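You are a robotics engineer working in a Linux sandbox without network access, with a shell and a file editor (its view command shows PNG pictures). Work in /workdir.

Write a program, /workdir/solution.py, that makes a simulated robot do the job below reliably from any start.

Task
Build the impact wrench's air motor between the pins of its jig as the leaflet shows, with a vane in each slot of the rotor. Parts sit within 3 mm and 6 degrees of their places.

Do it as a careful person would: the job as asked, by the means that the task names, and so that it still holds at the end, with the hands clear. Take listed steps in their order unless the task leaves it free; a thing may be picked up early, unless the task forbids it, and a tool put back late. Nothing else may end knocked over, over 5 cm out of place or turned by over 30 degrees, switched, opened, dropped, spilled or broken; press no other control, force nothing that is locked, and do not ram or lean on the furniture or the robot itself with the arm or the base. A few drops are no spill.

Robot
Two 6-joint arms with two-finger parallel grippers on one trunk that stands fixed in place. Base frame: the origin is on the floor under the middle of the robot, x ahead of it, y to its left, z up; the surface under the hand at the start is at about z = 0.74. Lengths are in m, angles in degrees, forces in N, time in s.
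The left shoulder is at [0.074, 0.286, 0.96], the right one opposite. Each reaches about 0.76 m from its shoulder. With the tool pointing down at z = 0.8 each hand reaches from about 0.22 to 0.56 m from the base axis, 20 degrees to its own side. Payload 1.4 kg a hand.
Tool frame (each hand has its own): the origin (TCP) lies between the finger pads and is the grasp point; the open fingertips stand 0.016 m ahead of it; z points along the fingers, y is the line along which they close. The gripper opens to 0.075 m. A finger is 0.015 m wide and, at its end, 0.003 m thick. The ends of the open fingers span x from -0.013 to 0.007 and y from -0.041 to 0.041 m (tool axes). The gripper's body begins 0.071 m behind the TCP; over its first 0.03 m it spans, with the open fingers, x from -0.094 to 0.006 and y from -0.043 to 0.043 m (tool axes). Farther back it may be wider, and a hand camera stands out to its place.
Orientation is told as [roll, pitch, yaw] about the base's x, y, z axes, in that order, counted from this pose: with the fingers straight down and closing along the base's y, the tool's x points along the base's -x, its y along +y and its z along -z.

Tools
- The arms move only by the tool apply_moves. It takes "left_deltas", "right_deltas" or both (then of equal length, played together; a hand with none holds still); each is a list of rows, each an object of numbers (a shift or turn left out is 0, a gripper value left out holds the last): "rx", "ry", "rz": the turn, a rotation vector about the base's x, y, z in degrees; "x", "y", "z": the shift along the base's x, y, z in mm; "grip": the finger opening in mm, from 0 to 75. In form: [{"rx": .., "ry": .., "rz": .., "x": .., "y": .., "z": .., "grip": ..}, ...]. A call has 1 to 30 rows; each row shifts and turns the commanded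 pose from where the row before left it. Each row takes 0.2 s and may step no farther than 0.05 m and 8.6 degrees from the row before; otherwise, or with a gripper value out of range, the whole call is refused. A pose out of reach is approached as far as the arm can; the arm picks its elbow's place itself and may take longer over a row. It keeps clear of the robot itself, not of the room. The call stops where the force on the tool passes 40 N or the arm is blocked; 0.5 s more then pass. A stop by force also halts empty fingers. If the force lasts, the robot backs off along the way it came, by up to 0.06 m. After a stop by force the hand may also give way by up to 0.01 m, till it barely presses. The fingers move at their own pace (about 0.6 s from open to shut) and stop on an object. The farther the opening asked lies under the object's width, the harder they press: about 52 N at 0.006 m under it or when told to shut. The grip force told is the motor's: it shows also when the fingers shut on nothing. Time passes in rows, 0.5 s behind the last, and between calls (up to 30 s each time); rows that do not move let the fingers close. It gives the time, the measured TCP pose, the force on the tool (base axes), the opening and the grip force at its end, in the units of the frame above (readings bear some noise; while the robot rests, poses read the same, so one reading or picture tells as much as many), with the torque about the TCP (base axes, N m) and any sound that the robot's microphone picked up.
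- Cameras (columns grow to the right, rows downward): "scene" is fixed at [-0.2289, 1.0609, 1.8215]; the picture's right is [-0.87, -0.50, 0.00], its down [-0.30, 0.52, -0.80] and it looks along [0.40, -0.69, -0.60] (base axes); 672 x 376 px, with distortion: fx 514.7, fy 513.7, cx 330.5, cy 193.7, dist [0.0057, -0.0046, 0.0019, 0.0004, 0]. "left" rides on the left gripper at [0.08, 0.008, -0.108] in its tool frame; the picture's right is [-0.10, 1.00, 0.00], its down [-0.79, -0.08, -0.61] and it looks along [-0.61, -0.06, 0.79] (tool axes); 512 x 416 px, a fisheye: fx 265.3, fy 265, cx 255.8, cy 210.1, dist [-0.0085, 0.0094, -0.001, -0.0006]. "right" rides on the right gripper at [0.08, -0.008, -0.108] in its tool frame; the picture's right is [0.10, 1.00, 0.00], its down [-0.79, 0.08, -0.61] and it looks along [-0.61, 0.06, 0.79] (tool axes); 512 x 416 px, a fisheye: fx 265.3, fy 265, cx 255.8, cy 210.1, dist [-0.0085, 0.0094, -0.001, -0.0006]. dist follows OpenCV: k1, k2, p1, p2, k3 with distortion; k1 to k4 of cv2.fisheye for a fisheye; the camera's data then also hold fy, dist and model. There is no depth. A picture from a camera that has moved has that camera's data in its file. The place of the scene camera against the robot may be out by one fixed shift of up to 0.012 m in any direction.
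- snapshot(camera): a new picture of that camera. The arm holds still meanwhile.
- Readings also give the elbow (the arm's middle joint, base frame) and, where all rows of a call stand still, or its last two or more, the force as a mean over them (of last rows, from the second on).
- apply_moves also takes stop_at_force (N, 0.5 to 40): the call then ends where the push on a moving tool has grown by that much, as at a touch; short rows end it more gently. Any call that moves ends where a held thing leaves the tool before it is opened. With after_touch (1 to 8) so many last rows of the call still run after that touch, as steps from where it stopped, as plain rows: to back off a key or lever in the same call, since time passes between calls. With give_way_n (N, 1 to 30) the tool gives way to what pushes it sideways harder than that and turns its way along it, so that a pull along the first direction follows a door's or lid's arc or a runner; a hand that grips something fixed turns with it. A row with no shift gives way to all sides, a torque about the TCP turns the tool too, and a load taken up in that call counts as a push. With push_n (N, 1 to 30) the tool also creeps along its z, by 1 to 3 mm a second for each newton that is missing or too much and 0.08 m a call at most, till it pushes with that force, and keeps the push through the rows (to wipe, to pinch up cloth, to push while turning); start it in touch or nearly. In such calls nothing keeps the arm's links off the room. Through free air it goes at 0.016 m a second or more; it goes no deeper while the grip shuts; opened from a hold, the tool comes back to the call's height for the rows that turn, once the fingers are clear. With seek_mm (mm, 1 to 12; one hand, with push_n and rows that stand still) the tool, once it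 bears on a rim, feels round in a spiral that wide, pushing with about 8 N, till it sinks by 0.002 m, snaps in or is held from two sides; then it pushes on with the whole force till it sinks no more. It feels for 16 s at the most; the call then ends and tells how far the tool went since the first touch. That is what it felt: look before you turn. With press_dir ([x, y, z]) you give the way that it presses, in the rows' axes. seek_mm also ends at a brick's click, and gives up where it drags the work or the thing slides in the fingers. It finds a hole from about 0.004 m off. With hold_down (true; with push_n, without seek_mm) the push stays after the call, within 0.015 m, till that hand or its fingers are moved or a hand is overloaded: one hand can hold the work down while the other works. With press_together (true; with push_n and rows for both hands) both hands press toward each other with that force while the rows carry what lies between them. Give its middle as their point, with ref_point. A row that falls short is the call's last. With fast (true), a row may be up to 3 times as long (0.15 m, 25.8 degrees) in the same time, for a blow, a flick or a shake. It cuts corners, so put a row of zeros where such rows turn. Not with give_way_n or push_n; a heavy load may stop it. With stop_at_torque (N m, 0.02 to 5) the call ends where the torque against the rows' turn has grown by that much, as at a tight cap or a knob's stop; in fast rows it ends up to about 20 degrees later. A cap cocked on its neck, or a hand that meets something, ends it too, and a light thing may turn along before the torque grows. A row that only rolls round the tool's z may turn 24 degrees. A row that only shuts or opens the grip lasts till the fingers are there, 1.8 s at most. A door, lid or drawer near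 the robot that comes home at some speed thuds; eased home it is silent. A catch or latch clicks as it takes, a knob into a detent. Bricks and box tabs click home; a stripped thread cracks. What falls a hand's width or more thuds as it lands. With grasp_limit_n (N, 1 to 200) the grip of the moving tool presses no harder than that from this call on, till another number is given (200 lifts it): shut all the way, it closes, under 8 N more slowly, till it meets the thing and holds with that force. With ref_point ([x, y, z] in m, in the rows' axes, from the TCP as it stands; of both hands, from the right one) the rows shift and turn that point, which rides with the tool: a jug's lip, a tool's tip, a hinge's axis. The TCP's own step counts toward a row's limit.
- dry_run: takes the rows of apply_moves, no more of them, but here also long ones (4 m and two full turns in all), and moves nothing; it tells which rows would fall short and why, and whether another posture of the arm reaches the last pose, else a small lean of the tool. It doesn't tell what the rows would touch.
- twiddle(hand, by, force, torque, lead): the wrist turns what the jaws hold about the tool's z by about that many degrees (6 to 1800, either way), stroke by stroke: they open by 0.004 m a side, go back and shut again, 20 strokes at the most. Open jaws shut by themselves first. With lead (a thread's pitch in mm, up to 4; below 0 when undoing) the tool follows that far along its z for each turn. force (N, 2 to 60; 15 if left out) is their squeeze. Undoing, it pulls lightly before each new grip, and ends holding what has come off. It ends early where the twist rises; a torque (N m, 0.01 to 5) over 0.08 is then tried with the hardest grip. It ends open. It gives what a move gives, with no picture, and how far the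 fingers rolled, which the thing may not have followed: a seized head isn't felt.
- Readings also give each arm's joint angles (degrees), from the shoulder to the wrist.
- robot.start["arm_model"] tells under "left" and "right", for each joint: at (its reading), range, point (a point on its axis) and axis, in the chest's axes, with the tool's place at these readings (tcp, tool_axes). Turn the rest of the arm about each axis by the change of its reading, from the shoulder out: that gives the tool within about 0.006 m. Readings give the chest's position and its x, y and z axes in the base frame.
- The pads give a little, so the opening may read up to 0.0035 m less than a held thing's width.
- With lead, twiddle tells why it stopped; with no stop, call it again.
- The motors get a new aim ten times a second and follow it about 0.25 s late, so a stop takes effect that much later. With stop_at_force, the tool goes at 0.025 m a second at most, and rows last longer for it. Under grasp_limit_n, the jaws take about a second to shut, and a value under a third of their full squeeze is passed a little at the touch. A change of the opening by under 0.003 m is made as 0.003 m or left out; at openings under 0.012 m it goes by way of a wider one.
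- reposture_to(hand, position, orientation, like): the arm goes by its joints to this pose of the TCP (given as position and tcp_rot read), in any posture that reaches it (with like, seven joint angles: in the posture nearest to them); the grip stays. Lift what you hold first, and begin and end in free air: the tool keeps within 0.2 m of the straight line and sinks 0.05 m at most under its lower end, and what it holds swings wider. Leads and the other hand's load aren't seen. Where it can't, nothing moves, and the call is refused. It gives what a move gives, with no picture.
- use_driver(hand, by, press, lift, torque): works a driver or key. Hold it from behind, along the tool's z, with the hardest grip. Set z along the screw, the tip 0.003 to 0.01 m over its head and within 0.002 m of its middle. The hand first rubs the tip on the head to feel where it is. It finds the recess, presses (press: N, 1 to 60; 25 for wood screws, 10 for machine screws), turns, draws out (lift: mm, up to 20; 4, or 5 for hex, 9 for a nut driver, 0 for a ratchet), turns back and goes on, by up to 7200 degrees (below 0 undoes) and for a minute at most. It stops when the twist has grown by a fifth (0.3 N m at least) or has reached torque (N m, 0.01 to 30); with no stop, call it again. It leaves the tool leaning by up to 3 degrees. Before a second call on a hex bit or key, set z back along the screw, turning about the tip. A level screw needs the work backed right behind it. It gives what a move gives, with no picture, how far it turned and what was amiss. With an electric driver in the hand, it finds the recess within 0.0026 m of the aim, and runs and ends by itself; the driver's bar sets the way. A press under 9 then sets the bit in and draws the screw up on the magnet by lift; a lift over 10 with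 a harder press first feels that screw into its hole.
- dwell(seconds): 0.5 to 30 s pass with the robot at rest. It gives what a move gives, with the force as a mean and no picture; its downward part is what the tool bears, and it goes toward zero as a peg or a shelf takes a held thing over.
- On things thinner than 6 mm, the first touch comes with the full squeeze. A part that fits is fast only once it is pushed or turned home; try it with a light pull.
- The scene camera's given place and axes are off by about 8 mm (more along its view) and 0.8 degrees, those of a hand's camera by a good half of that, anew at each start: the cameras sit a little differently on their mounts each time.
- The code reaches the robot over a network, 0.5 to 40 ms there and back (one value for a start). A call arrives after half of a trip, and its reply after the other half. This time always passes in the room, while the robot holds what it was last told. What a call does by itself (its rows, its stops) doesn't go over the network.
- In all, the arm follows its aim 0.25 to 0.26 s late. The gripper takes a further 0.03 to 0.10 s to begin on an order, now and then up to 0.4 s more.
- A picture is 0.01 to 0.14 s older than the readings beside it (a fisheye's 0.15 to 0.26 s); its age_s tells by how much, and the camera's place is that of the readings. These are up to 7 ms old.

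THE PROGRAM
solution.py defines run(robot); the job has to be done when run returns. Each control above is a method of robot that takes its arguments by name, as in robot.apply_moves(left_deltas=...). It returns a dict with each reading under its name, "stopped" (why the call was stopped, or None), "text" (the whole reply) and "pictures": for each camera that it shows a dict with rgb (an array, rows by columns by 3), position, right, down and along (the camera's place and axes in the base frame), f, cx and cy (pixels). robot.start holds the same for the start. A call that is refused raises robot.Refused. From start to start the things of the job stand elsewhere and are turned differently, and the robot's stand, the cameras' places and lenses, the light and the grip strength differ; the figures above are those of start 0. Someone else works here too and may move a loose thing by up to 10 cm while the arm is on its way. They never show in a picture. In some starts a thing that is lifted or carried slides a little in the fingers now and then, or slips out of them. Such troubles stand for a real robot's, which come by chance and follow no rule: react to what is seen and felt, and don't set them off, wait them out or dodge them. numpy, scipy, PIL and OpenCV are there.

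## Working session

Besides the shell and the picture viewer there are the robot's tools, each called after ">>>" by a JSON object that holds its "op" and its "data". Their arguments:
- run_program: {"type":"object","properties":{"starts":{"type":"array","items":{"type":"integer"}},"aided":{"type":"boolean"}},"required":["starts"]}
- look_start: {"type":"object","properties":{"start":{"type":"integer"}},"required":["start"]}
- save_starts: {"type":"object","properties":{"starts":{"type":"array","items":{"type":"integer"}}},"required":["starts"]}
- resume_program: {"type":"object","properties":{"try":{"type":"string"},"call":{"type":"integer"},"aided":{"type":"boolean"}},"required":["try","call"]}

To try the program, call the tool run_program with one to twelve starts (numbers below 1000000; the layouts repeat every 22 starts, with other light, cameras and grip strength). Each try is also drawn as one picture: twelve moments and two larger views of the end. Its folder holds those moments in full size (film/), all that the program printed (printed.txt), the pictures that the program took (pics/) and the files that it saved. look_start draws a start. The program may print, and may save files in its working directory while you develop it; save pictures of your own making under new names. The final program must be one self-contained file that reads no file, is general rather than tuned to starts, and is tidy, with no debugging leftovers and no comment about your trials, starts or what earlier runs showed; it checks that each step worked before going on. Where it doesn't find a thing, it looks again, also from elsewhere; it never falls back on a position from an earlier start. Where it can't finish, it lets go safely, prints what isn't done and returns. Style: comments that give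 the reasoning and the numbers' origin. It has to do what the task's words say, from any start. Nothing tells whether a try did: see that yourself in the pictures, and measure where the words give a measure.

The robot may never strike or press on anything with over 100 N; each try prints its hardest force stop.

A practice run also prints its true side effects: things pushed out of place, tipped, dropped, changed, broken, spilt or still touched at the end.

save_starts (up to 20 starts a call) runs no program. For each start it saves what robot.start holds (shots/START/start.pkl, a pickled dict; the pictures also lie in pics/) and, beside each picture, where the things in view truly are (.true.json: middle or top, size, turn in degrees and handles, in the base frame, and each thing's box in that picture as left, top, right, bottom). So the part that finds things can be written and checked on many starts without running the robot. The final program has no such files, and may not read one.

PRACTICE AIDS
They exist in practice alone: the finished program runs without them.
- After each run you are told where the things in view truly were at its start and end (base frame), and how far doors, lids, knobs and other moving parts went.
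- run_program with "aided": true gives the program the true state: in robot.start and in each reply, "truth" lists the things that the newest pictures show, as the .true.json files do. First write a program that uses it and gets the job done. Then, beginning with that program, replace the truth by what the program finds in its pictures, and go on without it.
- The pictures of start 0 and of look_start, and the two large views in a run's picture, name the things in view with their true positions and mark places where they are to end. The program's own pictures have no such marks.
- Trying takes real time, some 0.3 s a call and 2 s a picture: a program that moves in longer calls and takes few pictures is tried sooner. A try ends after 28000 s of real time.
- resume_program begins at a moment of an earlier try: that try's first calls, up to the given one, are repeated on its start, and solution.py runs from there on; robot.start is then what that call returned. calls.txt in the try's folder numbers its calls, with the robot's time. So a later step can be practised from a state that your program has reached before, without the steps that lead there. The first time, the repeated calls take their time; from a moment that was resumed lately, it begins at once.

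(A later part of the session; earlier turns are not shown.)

```bash
cd /workdir && cat src/25_parts.py
```

```text
# ---------------------------------------------------------------- the things, as measured in close-up pictures
# Each stands upright in its own frame, with the origin in the middle of its underside.

def facing(eye, radius, centre=(0, 0)):
    """The headings between which a cylinder's side faces the eye."""
    to_eye = eye[:2] - centre
    spread = np.degrees(np.arccos(min(0.99, radius / max(np.linalg.norm(to_eye), 1e-6))))
    return heading(to_eye) - spread, heading(to_eye) + spread


def off_slots(edges, count, half_width):
    """Without the samples that fall into one of `count` radial slots, the first of which lies along x."""
    angle = wrap(np.degrees(np.arctan2(edges[:, 1], edges[:, 0])), 360 / count)
    return edges[np.hypot(edges[:, 0], edges[:, 1]) * np.abs(np.sin(np.radians(angle))) > half_width + 0.5]


class Shape:
    """`solids` make up a thing's body. `outline` gives the edges that stay put when a round thing
    turns about its axis, `marks` those that go round with it; it looks the same every SYMMETRY degrees."""
    SYMMETRY = None

    @cached_property
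    def points(self):
        return np.vstack([solid.points for solid in self.solids])

    def gap(self, points):
        return np.min([solid.gap(points) for solid in self.solids], axis=0)

    def edges(self, eye):
        return np.vstack([self.outline(eye), self.marks(eye)])

    def steepness(self, eye):
        """The sine of the angle at which the eye looks down on the top."""
        return unit(eye - EZ * self.HEIGHT)[2]


class Only(Shape):
    """A shape with some of its edges."""

    def __init__(self, shape, edges):
        self.solids, self.edges = shape.solids, edges


class Hand(Shape):
    """The gripper in the tool frame, at one opening; `whole` adds what its own camera never sees."""

    def __init__(self, opening, whole=False):
        self.half = opening / 2
        self.solids = [block(-98, 8, -62, 62, -140, -55)]
        for side in (1, -1):
            ends = [(6.5, 16, 2.7), (-6.5, 16, 2.7), (6.5, -10, 7.2), (-26, -10, 7.2)]
            roots = ends[2:] + [(6.5, -50, 23.5), (-58, -37, 18), (6.5, -62, 23.5), (-88, -62, 23.5)]
            for corners in (ends, roots):
                self.solids += [Hull([(x, side * (self.half + y), z) for x, z, thick in corners for y in (0, thick)])]
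        if whole:
            camera = Pose((80, 0, -108), turn(EY * -37.6)) @ block(-16, 16, -26, 26, -30, 5).corners
            self.solids += [Hull(np.vstack([camera, block(0, 8, -26, 26, -150, -120).corners])),
                            block(-85, -5, -40, 40, -240, -140)]

    def edges(self, eye):
        """The fingers' outlines: their outer edge on the camera's side, the tip, and the far edge of the pad."""
        outer = [(6.5, 22.1, -46), (6.5, 7.2, -10), (6.5, 2.65, 15.8), (6.5, 0.45, 15.8)]
        inner = [(-7.0, 0.45, 15), (-20, 0.45, 0), (-33, 0.45, -20)]
        return np.vstack([path([(x, side * (self.half + y), z) for x, y, z in corners[::side]], DARK)
                          for side in (1, -1) for corners in (outer, inner)])


class Jig(Shape):
    """The blue plate with its seat; the two pins stand on the y axis.
    FOOT and BRIM are where its chamfered edges show."""
    NAME = "jig"
    HALF_X, HALF_Y, FOOT, BASE = 42.2, 50.15, 1.4, 5.8
    SEAT_R, BRIM, SEAT, HOLE_R = 29.1, 14.5, 16.0, 6.8
    SCREW_X, SCREW_Y, SCREW_Z, SCREW_R = 34.2, 42.25, 8.7, 3.9
    LABEL_0, LABEL_1, LABEL_Y = -40.5, -30.8, 26.3
    PIN_Y, PIN_R, PIN_TOP = 25.6, 1.85, 84.5

    def __init__(self):
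        self.solids = [block(-self.HALF_X, self.HALF_X, -self.HALF_Y, self.HALF_Y, 0, self.BASE),
                       Round(self.SEAT_R, 0, self.BRIM, bore=self.HOLE_R)]
        self.solids += [Round(self.PIN_R, 0, self.PIN_TOP, (0, y)) for y in (-self.PIN_Y, self.PIN_Y)]

    def edges(self, eye):
        rim = rectangle(-self.HALF_X, self.HALF_X, -self.HALF_Y, self.HALF_Y, self.FOOT, BLUE, 2.5)
        rim[np.cross(rim[:, 3:6], eye - rim[:, :3])[:, 2] > 0, 2] = self.BASE  # far sides show their upper edge
        out = [rim, rectangle(self.LABEL_0, self.LABEL_1, -self.LABEL_Y, self.LABEL_Y, self.BASE, BRIGHT, 2.5),
               arc(self.SEAT_R, self.BRIM, step=3), arc(self.HOLE_R, self.BRIM, DARK)]
        out += [arc(self.SCREW_R, self.SCREW_Z, BRIGHT, centre=(a * self.SCREW_X, b * self.SCREW_Y))
                for a in (-1, 1) for b in (-1, 1)]
        out += [flanks(self.PIN_R, self.SEAT + 2, self.PIN_TOP - 3, eye, step=2.5, centre=(0, y))
                for y in (-self.PIN_Y, self.PIN_Y)]
        return np.vstack(out)


class Ring(Shape):
    """What the end plates and the cylinder share: a round outside with two notches on the x axis.
    RADIUS is where the chamfered rims show, LIP where the notches' edges do."""
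    RADIUS, LIP, NOTCH_R, NOTCH_HALF = 27.0, 27.45, 23.0, 2.5
    SYMMETRY, BORE_AT = 180, (0.0, 0.0)

    def __init__(self):
        self.solids = [Round(self.RADIUS, 0, self.HEIGHT, bore=self.BORE, bore_centre=self.BORE_AT)]

    def outline(self, eye):
        first, last = facing(eye, self.RADIUS)
        rim = [arc(self.RADIUS, self.HEIGHT, self.SHOULDER, first, last), arc(self.RADIUS, 0, self.FOOT, first, last),
               arc(self.RADIUS, self.HEIGHT, self.BACK, last, first + 360),
               flanks(self.RADIUS, 0, self.HEIGHT, eye, self.FOOT)]
        rim = off_slots(np.vstack(rim), 2, self.NOTCH_HALF)
        # A glancing view shows no details of the top.
        return np.vstack([rim, self.face()]) if self.steepness(eye) > 0.17 else rim

    def marks(self, eye):
        r, y, z = self.NOTCH_R, self.NOTCH_HALF, self.HEIGHT
        x = np.sqrt(self.LIP ** 2 - y ** 2)
        notch = [path([(x, y, z), (r, y, z), (r, -y, z), (x, -y, z)], self.NOTCH, 0.9),
                 line((x, y, 0), (x, y, z), self.NOTCH), line((x, -y, z), (x, -y, 0), self.NOTCH)]
        return spun(np.vstack(notch), (0, 180))


class BlackPlate(Ring):
    NAME, HEIGHT, BORE, LIP = "black end plate", 11.5, 4.9, 27.0
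    BACK, SHOULDER, FOOT, NOTCH = DARK, BRIGHT, DARK, ANY
    SHRUNK = 0.98  # at a glancing view it mirrors its surroundings all along its outline, and looks this much smaller

    def __init__(self):
        self.solids = [Round(self.SHRUNK * self.RADIUS, 0, self.HEIGHT, bore=self.BORE)]

    def face(self):
        return arc(self.BORE, self.HEIGHT, step=1.5)

    def edges(self, eye):
        edges, middle = super().edges(eye), EZ * self.HEIGHT / 2
        edges[:, :3] = middle + (edges[:, :3] - middle) * np.interp(self.steepness(eye), [0.14, 0.38], [self.SHRUNK, 1])
        return edges


class BronzePlate(Ring):
    NAME, HEIGHT, BORE, SEAL_IN, SEAL_OUT = "bronze end plate", 12.0, 5.75, 8.14, 12.13
    BACK, SHOULDER, FOOT, NOTCH = YELLOW, BRIGHT, YELLOW, DARK

    def face(self):
        return np.vstack([arc(self.BORE, self.HEIGHT, DARK), arc(self.SEAL_IN, self.HEIGHT, BRIGHT),
                          arc(self.SEAL_OUT, self.HEIGHT, DARK)])


class Cylinder(Ring):
    """Its bore is off the middle, so that the rotor touches the thick wall."""
    NAME, HEIGHT, BORE, BORE_AT, SYMMETRY = "cylinder", 40.0, 21.15, (0.0, 3.0), 360
    BACK, SHOULDER, FOOT, NOTCH = ANY, BRIGHT, DARK, DARK

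    def face(self):
        return np.zeros((0, 7))

    def marks(self, eye):
        return np.vstack([super().marks(eye), arc(self.BORE, self.HEIGHT - 0.5, DARK, centre=self.BORE_AT),
                          arc(self.BORE, 0, BRIGHT, centre=self.BORE_AT)])


class Rotor(Shape):
    """The origin is under the slotted body; the stub hangs below it, the splined shaft stands on it."""
    NAME, SYMMETRY = "rotor", 60
    RADIUS, HEIGHT, SLOT_R, SLOT_HALF = 18.0, 40.0, 6.4, 1.85
    SHAFT_R, SHAFT_TOP, STUB_R, STUB = 5.0, 60.6, 4.5, 11.0

    def __init__(self):
        self.solids = [Round(self.RADIUS, 0, self.HEIGHT), Round(self.SHAFT_R, 0, self.SHAFT_TOP),
                       Round(self.STUB_R, -self.STUB, 0)]

    def ends(self, eye):
        return np.vstack([flanks(self.SHAFT_R - 0.3, self.HEIGHT, self.SHAFT_TOP, eye),
                          arc(self.SHAFT_R, self.SHAFT_TOP, step=1.5),
                          flanks(self.STUB_R, -self.STUB, 0, eye), arc(self.STUB_R, -self.STUB, step=1.5)])

    def rims(self):
        return off_slots(np.vstack([arc(self.RADIUS, self.HEIGHT), arc(self.RADIUS, 0)]), 6, self.SLOT_HALF)

    def outline(self, eye):
        return np.vstack([self.rims(), flanks(self.RADIUS, 0, self.HEIGHT, eye), self.ends(eye)])

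    def edges(self, eye):
        """Without the flanks: they mirror what is behind them, and the nearest slot would be taken for them."""
        return np.vstack([self.rims(), self.ends(eye), self.marks(eye)])

    def marks(self, eye):
        r, y, z = self.SLOT_R, self.SLOT_HALF, self.HEIGHT
        x = np.sqrt(self.RADIUS ** 2 - y ** 2)
        mouth = lambda height: [(x, y, height), (r, y, height), (r, -y, height), (x, -y, height)]
        # An end face shows its slots the less, the more glancing the view; the lower one lies in the shade.
        slot = [line((x, y, 0), (x, y, z), ANY), line((x, -y, z), (x, -y, 0), ANY)]
        steepness = self.steepness(eye)
        if steepness > 0.2:
            slot.append(path(mouth(z), DARK, max(1.2, 0.22 / steepness ** 2)))
        elif unit(eye)[2] < -0.4:
            slot.append(path(mouth(0)[::-1], ANY, 4))
        slots = spun(np.vstack(slot), range(0, 360, 60))
        # A slot seen from the side is too narrow to show both of its edges.
        aslant = (unit(slots[:, :2]) * unit(eye[:2] - slots[:, :2])).sum(1) < 0.35
        return slots[~(aslant & (np.abs(slots[:, 5]) > 0.5))]


class Vane(Shape):
    """Wide along x, thin along y."""
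    NAME = "vane"
    HALF_X, HALF_Y, HEIGHT = 5.5, 1.5, 40.0

    def __init__(self):
        self.solids = [block(-self.HALF_X, self.HALF_X, -self.HALF_Y, self.HALF_Y, 0, self.HEIGHT)]

    def edges(self, eye):
        return box_outline((self.HALF_X, self.HALF_Y, self.HEIGHT), eye, RED, 1.2)


def box_outline(size, eye, kind, step):
    """The edges of a box (half length, half width, height) at which a seen face meets an unseen one."""
    half, middle = np.array(size) * [1, 1, 0.5], EZ * size[2] / 2
    seen = lambda normal: normal @ (eye - middle) > np.abs(normal) @ half
    out = []
    for front in np.vstack([np.eye(3), -np.eye(3)]):
        for back in np.vstack([np.eye(3), -np.eye(3)]):
            if front @ back == 0 and seen(front) and not seen(back):
                centre, to_end = middle + (front + back) * half, np.cross(front, back) * half
                out.append(line(centre - to_end, centre + to_end, kind, step))
    return np.vstack(out)


class Rack(Shape):
    """The wooden block: six slots that hold a vane each, wide along x, and a hole for the rotor's stub.
    With `vanes`, the vanes in these slots count as part of it."""
    NAME = "rack"
    HALF_X, HALF_Y, HEIGHT, HOLE = 52.0, 82.0, 18.0, (0.0, 48.0)
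    SLOTS = [np.array([x, y, 4.0]) for x in (35, 0, -35) for y in (-62, -17)]

    def __init__(self, vanes=()):
        self.vanes = vanes
        self.solids = [block(-self.HALF_X, self.HALF_X, -self.HALF_Y, self.HALF_Y, 0, self.HEIGHT)]
        self.solids += [Hull(Vane().solids[0].corners + slot) for slot in vanes]

    def edges(self, eye):
        top = rectangle(-self.HALF_X, self.HALF_X, -self.HALF_Y, self.HALF_Y, self.HEIGHT, BRIGHT, 4)
        near = np.cross(top[:, 3:6], eye - top[:, :3])[:, 2] < 0
        vanes = [placed(Vane().edges(eye - slot), Pose(slot))[::2] for slot in self.vanes]
        return np.vstack([box_outline((self.HALF_X, self.HALF_Y, self.HEIGHT), eye, RED, 4), top[near], *vanes])


class Leaflet(Shape):
    """The card behind the jig, which leans back by 27 degrees. Others stand in a row with it, so it is
    taken as a long wall; the origin lies on its front foot."""
    NAME = "leaflet"

    def __init__(self):
        self.solids = [Hull([(x, y, z) for x, z in ((0, 0), (135, 265), (150, 0)) for y in (-450, 650)])]

    def edges(self, eye):
        return line(EY * 170, EY * -110, NOT_GREEN, 3)
```

```bash
cd /workdir && cat src/40_chain.py src/50_arm.py
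```

```text
# ---------------------------------------------------------------- an arm's joints

def angle_about(axis, a, b):
    """The angle from a to b about an axis that is square to both."""
    return np.degrees(np.arctan2((np.cross(a, b) * axis).sum(-1), (a * b).sum(-1)))


class Chain:
    """The arm as the robot tells it: a waist, three parallel joints (shoulder, elbow, wrist),
    a sideways joint, and the tool's roll, whose axes meet."""
    # Close to a straight elbow (14 degrees) the tool lies centimetres from where it is read.
    LEAST_ELBOW = 30.0

    def __init__(self, model, chest):
        used = [0, 1, 3, 4, 5, 6]  # the model lists a seventh joint that these arms lack
        mirrored = np.sign(model["axis"][0][2])  # the left arm counts three of its joints the other way
        signs = np.array([mirrored, 1, 1, 1, mirrored, mirrored])[:, None]
        self.at = np.array(model["at"])[used] * signs[:, 0]
        self.low, self.high = np.sort(np.array(model["range"])[used] * signs).T
        self.low[2] = self.LEAST_ELBOW
        self.points = chest @ (1000 * np.array(model["point"])[used])
        self.axes = unit(np.array(model["axis"])[used] * signs) @ chest.R.T
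        tool_axes = Rotation.from_matrix(np.transpose(model["tool_axes"])).as_matrix()
        self.tool = chest @ Pose(1000 * np.array(model["tcp"]), tool_axes)
        waist, shoulder, elbow, wrist, sideways, roll = self.points
        centre = roll + (sideways - roll) @ self.axes[5] * self.axes[5]
        self.centre = self.tool.inv() @ centre
        self.shoulder = np.linalg.norm((shoulder - waist)[:2]), shoulder[2]
        self.links = np.linalg.norm([elbow - shoulder, wrist - elbow, centre - wrist], axis=1)
        self.zero = self.at - self._angles(self.tool.p, self.tool.R)

    def forward(self, joints):
        """The tool's pose, and a point on each joint's axis with its direction."""
        pose, points, axes = Pose(), [], []
        for point, axis, R in zip(self.points, self.axes, turn(self.axes * (joints - self.at)[:, None])):
            points.append(pose @ point)
            axes.append(pose.R @ axis)
            pose = pose @ Pose(point - R @ point, R)
        return pose @ self.tool, np.array(points), np.array(axes)

    def _angles(self, p, R):
        upper, fore, drop = self.links
        centre = p + R @ self.centre - self.points[0] * [1, 1, 0]
        outward = unit(centre * [1, 1, 0])
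        across = np.cross(EZ, outward)
        sideways = unit(np.cross(across, R[..., 2]))
        down = np.cross(sideways, across)
        span = centre - drop * down - outward * self.shoulder[0] - EZ * self.shoulder[1]
        length = np.linalg.norm(span, axis=-1)
        bend = np.arccos(np.clip((length ** 2 - upper ** 2 - fore ** 2) / (2 * upper * fore), -1, 1))
        shoulder = angle_about(across, EZ, span) - heading([upper + fore * np.cos(bend), fore * np.sin(bend)])
        wrist = angle_about(across, -EZ, down) - shoulder - np.degrees(bend)
        return np.stack([angle_about(EZ, EX, outward), shoulder, np.degrees(bend), wrist,
                         angle_about(sideways, down, R[..., 2]), angle_about(R[..., 2], sideways, R[..., 0])], -1)

    def inverse(self, p, R):
        """The joint angles for one tool pose or for many; a pose too far away gets a straight elbow."""
        middle = (self.low + self.high) / 2
        return middle + wrap(self.zero + self._angles(p, R) - middle)

    def room(self, joints):
        """How many degrees are left to the nearest end of a joint's range."""
        return np.minimum(joints - self.low, self.high - joints).min(-1)

# ---------------------------------------------------------------- moving an arm
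# The room's frame is the jig's: the origin lies on the table under its middle, x points away from its label.

class Trouble(Exception):
    """A step did not work out; whoever started it looks again and tries anew."""


FINGERS_DOWN = np.diag([-1.0, 1.0, -1.0])
TABLE = 740.0  # height in the base frame
OPEN = 75.0
PAD = 11.0  # the middle of the pads' ends lies this far ahead of the TCP
OVER_ALL = 100.0  # loads travel this high: the pins and the rotor's shaft end 86 mm above the table


def attitude(yaw, lean):
    """The tool with its fingers closing level. They lean by `lean` from straight down toward the heading `yaw`."""
    angles = np.stack(np.broadcast_arrays(-np.asarray(lean, float), yaw), -1)
    return Rotation.from_euler("yz", angles, degrees=True).as_matrix() @ FINGERS_DOWN


class Calibration:
    """Tells where the tools truly are from where they are read, and learns that from sightings of the jig.

    Offsets of the joints and a sag under gravity explain the readings' error to about 1 mm and 0.25 degrees;
    the rest is play. They are kept in a Kalman filter, with the place of the robot's base.
    """
    BASE = [25, 25, 4, 0.3, 0.3, 3]
    ARM = [1.5, 1.5, 1.5, 3, 2.5, 1] + [0.7] * 3 + [1, 1, 1, 0.25, 0.25, 0.25]  # offsets, sag, the hand on its flange
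    PLAY = np.diag([1.3, 1.3, 1.3, 0.25, 0.25, 0.25]) ** 2

    def __init__(self):
        self.base = Pose(-EZ * TABLE)
        self.covariance = np.diag(self.BASE + 2 * self.ARM) ** 2
        self.values = np.zeros(len(self.covariance))

    def parts(self, arm, values):
        """The base's pose, the arm's offsets and sags, and the hand's pose on its flange."""
        offsets, sag, flange = np.split(values[6:].reshape(2, -1)[int(arm.side == "right")], [6, 9])
        return self.base.moved(values[:3], values[3:6]), offsets, sag, Pose(flange[:3], turn(flange[3:]))

    def error(self, arm, reading, values):
        """The error as two factors: the true pose is first @ reading @ second."""
        base, offsets, sag, flange = self.parts(arm, values)
        joints = arm.chain.inverse(reading.p, reading.R)
        tool, points, axes = arm.chain.forward(joints)
        levers = (np.cross(tool @ [-20, 0, -90] - points[1:4], -EZ) * axes[1:4]).sum(1) / [300, 300, 100]
        bent = arm.chain.forward(joints + offsets + np.r_[0, sag * levers, 0, 0])[0]
        return base @ bent @ tool.inv(), flange

    def joints(self, arm, p, R):
        """The joints' readings for many tool poses in the room, with the sag as it is over the jig."""
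        base, offsets, sag, _ = self.parts(arm, self.values)
        return arm.chain.inverse(base.inv() @ p, base.R.T @ R) - offsets - np.r_[0, sag * [1.4, 0.8, 0.4], 0, 0]

    def true(self, arm, reading, values=None):
        first, second = self.error(arm, reading, self.values if values is None else values)
        return first @ reading @ second

    def reading_for(self, arm, pose):
        reading = self.base.inv() @ pose
        for _ in range(3):
            first, second = self.error(arm, reading, self.values)
            reading = first.inv() @ pose @ second.inv()
        return reading

    def slopes(self, arm, reading):
        """How the jig would seem to move with each of the values."""
        back = self.true(arm, reading).inv()
        return np.column_stack([(self.true(arm, reading, self.values + 0.01 * step) @ back).minus(Pose()) / 0.01
                                for step in np.eye(len(self.values))])

    def learn(self, arm, reading, jig):
        slopes = self.slopes(arm, reading)
        miss = jig.pose.minus(Pose())
        spread = slopes @ self.covariance @ slopes.T + self.PLAY + np.linalg.inv(jig.information + 1e-3 * np.eye(6))
        # A sighting far from all that was seen before tells more about the moment than about the arm.
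        spread *= max(1.0, miss @ np.linalg.solve(spread, miss) / 20)
        gain = self.covariance @ slopes.T @ np.linalg.inv(spread)
        self.values = self.values - gain @ miss
        self.covariance = self.covariance - gain @ slopes @ self.covariance


class Arm:
    def __init__(self, robot, side, calibration):
        self.robot, self.side, self.calibration = robot, side, calibration
        self.outward = 1 if side == "left" else -1
        start = robot.start
        chest = Pose(1000 * np.array(start["chest position"]), np.transpose(start["chest axes"]))
        self.chain = Chain(start["arm_model"][side], chest)
        self.held, self.squeezed = None, 0.0  # the thing between the fingers, and the opening as they shut on it
        self.take_readings(start)
        self.aim = self.reading  # what the arm was last told, in the terms of its readings
        self.slack = np.zeros(6)  # how far the last picture showed the tool from where that should put it
        self.told_mount = self.mount = self.reading.inv() @ View(start["pictures"][side]).told
        self.correction = Pose()  # from the calibration's pose of the tool to the one last seen
        self.travelled = True
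        self.failed_at = []  # the tool's poses where a step went wrong; other ways are tried first from then on

    def take_readings(self, reply):
        rotation = Rotation.from_euler("xyz", reply[self.side + "_tcp_rot"], degrees=True).as_matrix() @ FINGERS_DOWN
        self.reading = Pose(1000 * np.array(reply[self.side + "_position"]), rotation)
        self.opening = 1000 * reply[self.side + "_grip_width"]
        if reply.get("stopped"):
            self.aim = self.reading  # the robot goes on from where the tool is
        if self.held and self.opening < self.squeezed / 2:
            thing, self.held = self.held, None
            thing.lose(self.calibration.true(self, self.reading) @ thing.grip)
            raise Trouble(f"the {thing.shape.NAME} has slipped from the fingers")

    @property
    def goal(self):
        """Where the tool should be, going by what it was told."""
        return self.calibration.true(self, self.aim).moved(self.slack[:3], self.slack[3:])

    def play(self, rows):
        for first in range(0, len(rows), 30):
            reply = self.robot.apply_moves(**{self.side + "_deltas": rows[first:first + 30]})
            self.take_readings(reply)
            if reply["stopped"]:
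                raise Trouble(f"the {self.side} arm was stopped ({reply['stopped']})")

    def follow(self, aims, pace, turning=6.0):
        """Goes through these aims by rows of at most `pace` mm and `turning` degrees."""
        rows = []
        for aim in aims:
            step = aim.minus(self.aim)
            for left in range(int(max(np.linalg.norm(step[:3]) / pace, np.linalg.norm(step[3:]) / turning)) + 1, 0, -1):
                row = (aim.minus(self.aim) / left).round(1)  # the robot takes rows in tenths
                rows.append(dict(zip(("x", "y", "z", "rx", "ry", "rz"), row.tolist())))
                self.aim = self.aim.moved(row[:3], row[3:])
        self.play(rows)

    def aim_for(self, pose):
        return self.calibration.reading_for(self, pose.moved(-self.slack[:3], -self.slack[3:]))

    def move(self, *poses, pace=10.0, turning=6.0):
        """A short way through poses in the room."""
        self.follow([self.aim_for(pose) for pose in poses], pace, turning)

    def come_down(self, pose):
        """Friction and backlash leave each joint up to 0.3 degrees behind, which swallows a small step.
        So a fine move goes by way of a pose above, from which each joint arrives from the same side each time."""
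        aim = self.aim_for(pose)
        joints = self.chain.inverse(aim.p + EZ * 10, aim.R)
        swung = self.chain.forward(joints + [0.6, -0.6, -0.2, 0.7, 1.6, -1.5])[0]  # sideways these cancel at the TCP
        self.follow([swung, aim], pace=4)

    def fingers(self, opening):
        self.play([{"grip": float(np.clip(opening, 0, OPEN))}])

    def lowest(self, pose):
        """The height of the lowest point of the hand and its load."""
        points = Hand(self.opening).points
        if self.held:
            points = np.vstack([points, self.held.grip @ self.held.shape.points])
        return (pose @ points)[:, 2].min()

    def within_reach(self, aim, margin=0.5, elbow=Chain.LEAST_ELBOW):
        """An aim in free air, drawn toward the arm's waist till the joints have this margin and the elbow this bend."""
        inward = unit((self.chain.points[0] - aim.p) * [1, 1, 0])
        shifts = np.outer(np.arange(0, 150, 3.0), inward)
        joints = self.chain.inverse(aim.p + shifts, np.tile(aim.R, (len(shifts), 1, 1)))
        lack = np.maximum(margin - self.chain.room(joints), elbow - joints[:, 2]).clip(0)
        return aim.moved(shifts[lack.round().argmin()])

    def travel(self, pose):
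        """Up, across over everything on the table, and down to a pose."""
        start = self.goal
        self.slack, self.correction, self.travelled = np.zeros(6), Pose(), True
        high = lambda at: at.moved(EZ * max(0.0, OVER_ALL - self.lowest(at)))
        first, last = (self.within_reach(self.aim_for(high(at))) for at in (start, pose))
        ends = [self.chain.inverse(aim.p, aim.R) for aim in (first, last)]
        count = int(max(np.linalg.norm(last.p - first.p) / 28, np.abs(ends[1] - ends[0]).max() / 6)) + 1
        across = []
        for share in np.arange(count + 1) / count:
            # Turning as the joints would keeps them within their ranges.
            joints = ends[0] + share * (ends[1] - ends[0])
            aim = Pose(first.p + share * (last.p - first.p), self.chain.forward(joints)[0].R)
            # On the move, an elbow that is nearly straight overshoots to its end.
            across.append(self.within_reach(self.aim_for(high(self.calibration.true(self, aim))), 4, 48))
        self.follow([first, *across, last, self.aim_for(pose)], pace=30, turning=8)
        # In free air the tool trails its aim by 3 mm at most.
        # More shows that a row fell short, and the robot went on from there.
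        for most in (4, 4, 12):
            if np.abs(self.reading.minus(self.aim) * [1, 1, 1, 2, 2, 2]).max() < most:
                return
            self.aim = self.reading
            self.move(pose)
        raise Trouble(f"the {self.side} arm doesn't get to where it is to go")

    def park(self):
        """Out of the other arm's way, beside its own shoulder."""
        pose = self.calibration.true(self, Pose([260, 400 * self.outward, TABLE + 250], attitude(20 * self.outward, 0)))
        if np.linalg.norm(pose.p - self.goal.p) > 60:
            self.travel(pose)
```

```bash
cd /workdir && grep -n '#\|"""' src/30_view.py src/60_find.py | cut -c1-170; ./build.sh final; grep -n -i "truth\|pickle\|open(\|start [0-9]\|trial\|debug\|earlier run\|layout" solution.py; grep -n "print(" solution.py; wc -l solution.py; python tmp/unused.py | grep -v shadows
```

```text
src/30_view.py:2:# ---------------------------------------------------------------- pictures
src/30_view.py:5:    """One picture of a hand camera (a fisheye), and the camera's pose."""
src/30_view.py:9:        # The square root evens out the contrast of edges in dark and in bright places.
src/30_view.py:20:        """Sets where the tool was; `carried` lists the (shape, pose) of what rode on it."""
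src/30_view.py:26:        """Logarithms of red to green, of blue to green, and of green, each counted from the green table's.
src/30_view.py:27:        That takes out the light and the camera's cast."""
src/30_view.py:49:        """Inside the frame, and inside the lens's image circle (275 px across its radius)."""
src/30_view.py:60:        """Where edges lie in the picture, and the unit vector from each toward its left side."""
src/30_view.py:66:        """How many pixels each point moves along its direction in the picture for 1 mm along x, y and z."""
src/30_view.py:71:        """How far across (px) the nearest clear edge lies from each place, and its contrast."""
src/30_view.py:88:    """About how many pixels a length spans at this point."""
src/30_view.py:93:    """How much of a change of colour (edges first, colours last) is of each edge's kind."""
src/30_view.py:100:    """Which points one of the (shape, pose) things hides from `eye`."""
src/30_view.py:111:    """The edges of a shape (in its own frame) that the camera should see."""
src/30_view.py:115:    # Other things are taken a little larger, so that their outlines are not mistaken for this one's.
src/30_view.py:121:    """For edges placed in the room: how far (px) the picture wants each moved, how the six
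src/30_view.py:122:    numbers of a move about `origin` do that, and how clear each edge is (0 to 1)."""
src/30_view.py:131:    """Of a pose, from six deviations along the room's axes (or a covariance already)."""
src/30_view.py:136:    """The covariance of a pose that may be off by this move."""
src/30_view.py:141:    """A pose found in a picture. `score` is the share of the expected edges that were there,
src/30_view.py:142:    `count` how many were expected, `information` the inverse covariance that they give."""
src/30_view.py:149:    """Moves a shape till its edges lie on those of a view, or of a list of views.
src/30_view.py:152:    """
src/30_view.py:164:            # Neighbouring samples err together, so each counts as if good to 1 px only.
src/30_view.py:173:    """How well a shape's edges match when they are shifted in the picture by up to `radius` px (rows, columns),
src/30_view.py:174:    and their middle."""
src/30_view.py:191:    """The best few poses among those that differ from `pose` by a shift in the picture, with their merits."""
src/30_view.py:196:    # Along each ray, the place that the spread makes likeliest.
src/30_view.py:204:    """The pose shifted, by up to 24 mm sideways and 12 in height, to where its edges match best in all the views."""
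src/30_view.py:210:        # The views agree to about 1 mm only.
src/30_view.py:221:    """The score of several fits together; `doubt` more edges count as missing, so that a few can't score high."""
src/30_view.py:230:    """The best fit that starts within `radius` px of one of these poses."""
src/30_view.py:237:    """The best few of the poses that differ from `pose` by a turn about the shape's axis."""
src/30_view.py:255:    """Like `search`; a round thing may also be turned about its axis by up to `within`."""
src/30_view.py:267:    """Where a hand's camera truly sits in the tool frame, from the outlines of the open fingers.
src/30_view.py:271:    """
src/30_view.py:282:    """What some views show of the level plane at one height, as a map with 2 mm cells.
src/30_view.py:286:    """
src/30_view.py:308:        """How much of what is seen of a kernel around each cell is marked; mostly unseen counts as little."""
src/30_view.py:314:        """Poses on the table at which a shape's footprint is marked and a band around it is not, the clearest first."""
src/60_find.py:2:# ---------------------------------------------------------------- finding the things
src/60_find.py:3:# The colours' bounds (see View.colours) lie between the green table's and the things', in any light.
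src/60_find.py:5:# Shares of a shape's edges that must be there. True fits reach 0.55 to 0.85, the best false one
src/60_find.py:6:# of a wide search hardly 0.4, and a fit to the place that a thing has left 0.3 at the most.
src/60_find.py:8:WORK_AREA = (-320, -340), (460, 760)  # corner and size: all that the arms reach around the jig
src/60_find.py:16:    return (red > 0.06) & (red - blue > 0.15)  # wide, since a bright picture clips its red
src/60_find.py:24:    return red + 0.5 * blue > least  # wood is nearly as red, but lacks blue: it gives about 0.3
src/60_find.py:32:    """A fit of fewer edges than this may be chance."""
src/60_find.py:37:    """Before the jig is known, the room's frame is the robot's."""
src/60_find.py:44:    """Where on the table a blob has about this shape's size and is not yet accounted for."""
src/60_find.py:49:    if isinstance(shape, Vane):  # it may also lie on the jig or the rack
src/60_find.py:56:    # The rotor mirrors the table, so its blob may be fainter than many others.
src/60_find.py:66:    """The height of the table, the jig's plate or the rack at a place."""
src/60_find.py:79:    """The two end plates are of one size, but the black one is darker than the table and the bronze one is not."""
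src/60_find.py:97:    # Both ends have the same outline; the vanes, redder than the wood, tell them apart.
src/60_find.py:104:    """In the rack's hole, or on its stub."""
src/60_find.py:110:    """The few directions, level or sloping, along which most edges near a point run in all these views."""
src/60_find.py:119:        # Seen from the camera, a direction along its line of sight would fit every edge.
src/60_find.py:127:    """The poses in which a thing may have come to rest around a point of the table, or of something on it."""
src/60_find.py:135:        # It rolls onto its thick wall. Its ends are alike: the one toward the robot is taken for the top.
src/60_find.py:141:    """A fallen ring's faces mirror other things than an upright one's, so its outline may have edges of any kind."""
src/60_find.py:148:    """Whether a thing at this pose touches something and is sunk into nothing, as far as a first sighting tells."""
src/60_find.py:156:    """A thing that may lie or lean any way, also on another one. That takes views from several sides."""
src/60_find.py:163:        """Each view gets a fit of its own. Only the rotor's ends tell which way round it lies, so they count extra."""
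src/60_find.py:183:    # A fit stops at the first edges that it meets; a nudge may lead on to the right ones.
src/60_find.py:192:    """Flat, on its edge, on its end, or back in a slot of the rack.
src/60_find.py:193:    Its ends are alike: the top is taken to point about as the spot's z does."""
src/60_find.py:218:    """Points on the rotor's top, three abreast and 0.1 mm apart, in the slot along its x: from where even
src/60_find.py:219:    a vane that has slid right out lies, to just past the cylinder's wall."""
src/60_find.py:232:    """How far the vane in that slot has slid out from the hub, going by where its red ends; None if the slot is empty.
src/60_find.py:233:    Deep shadow may be as red as a vane, so a fifth of the lightness is added: that gives under 0.12, or over 0.33."""
2273:            print(f"{trouble}; looking again")
2282:                print(trouble)
2283:    print("not done: " + ", ".join(job.missing()) if job.missing() else "the air motor is built")
2283 solution.py
unused def run
local unused wood light
local unused jig_blue light
local unused vane_red light
local unused edges eye
local unused marks eye
local unused edges eye
```

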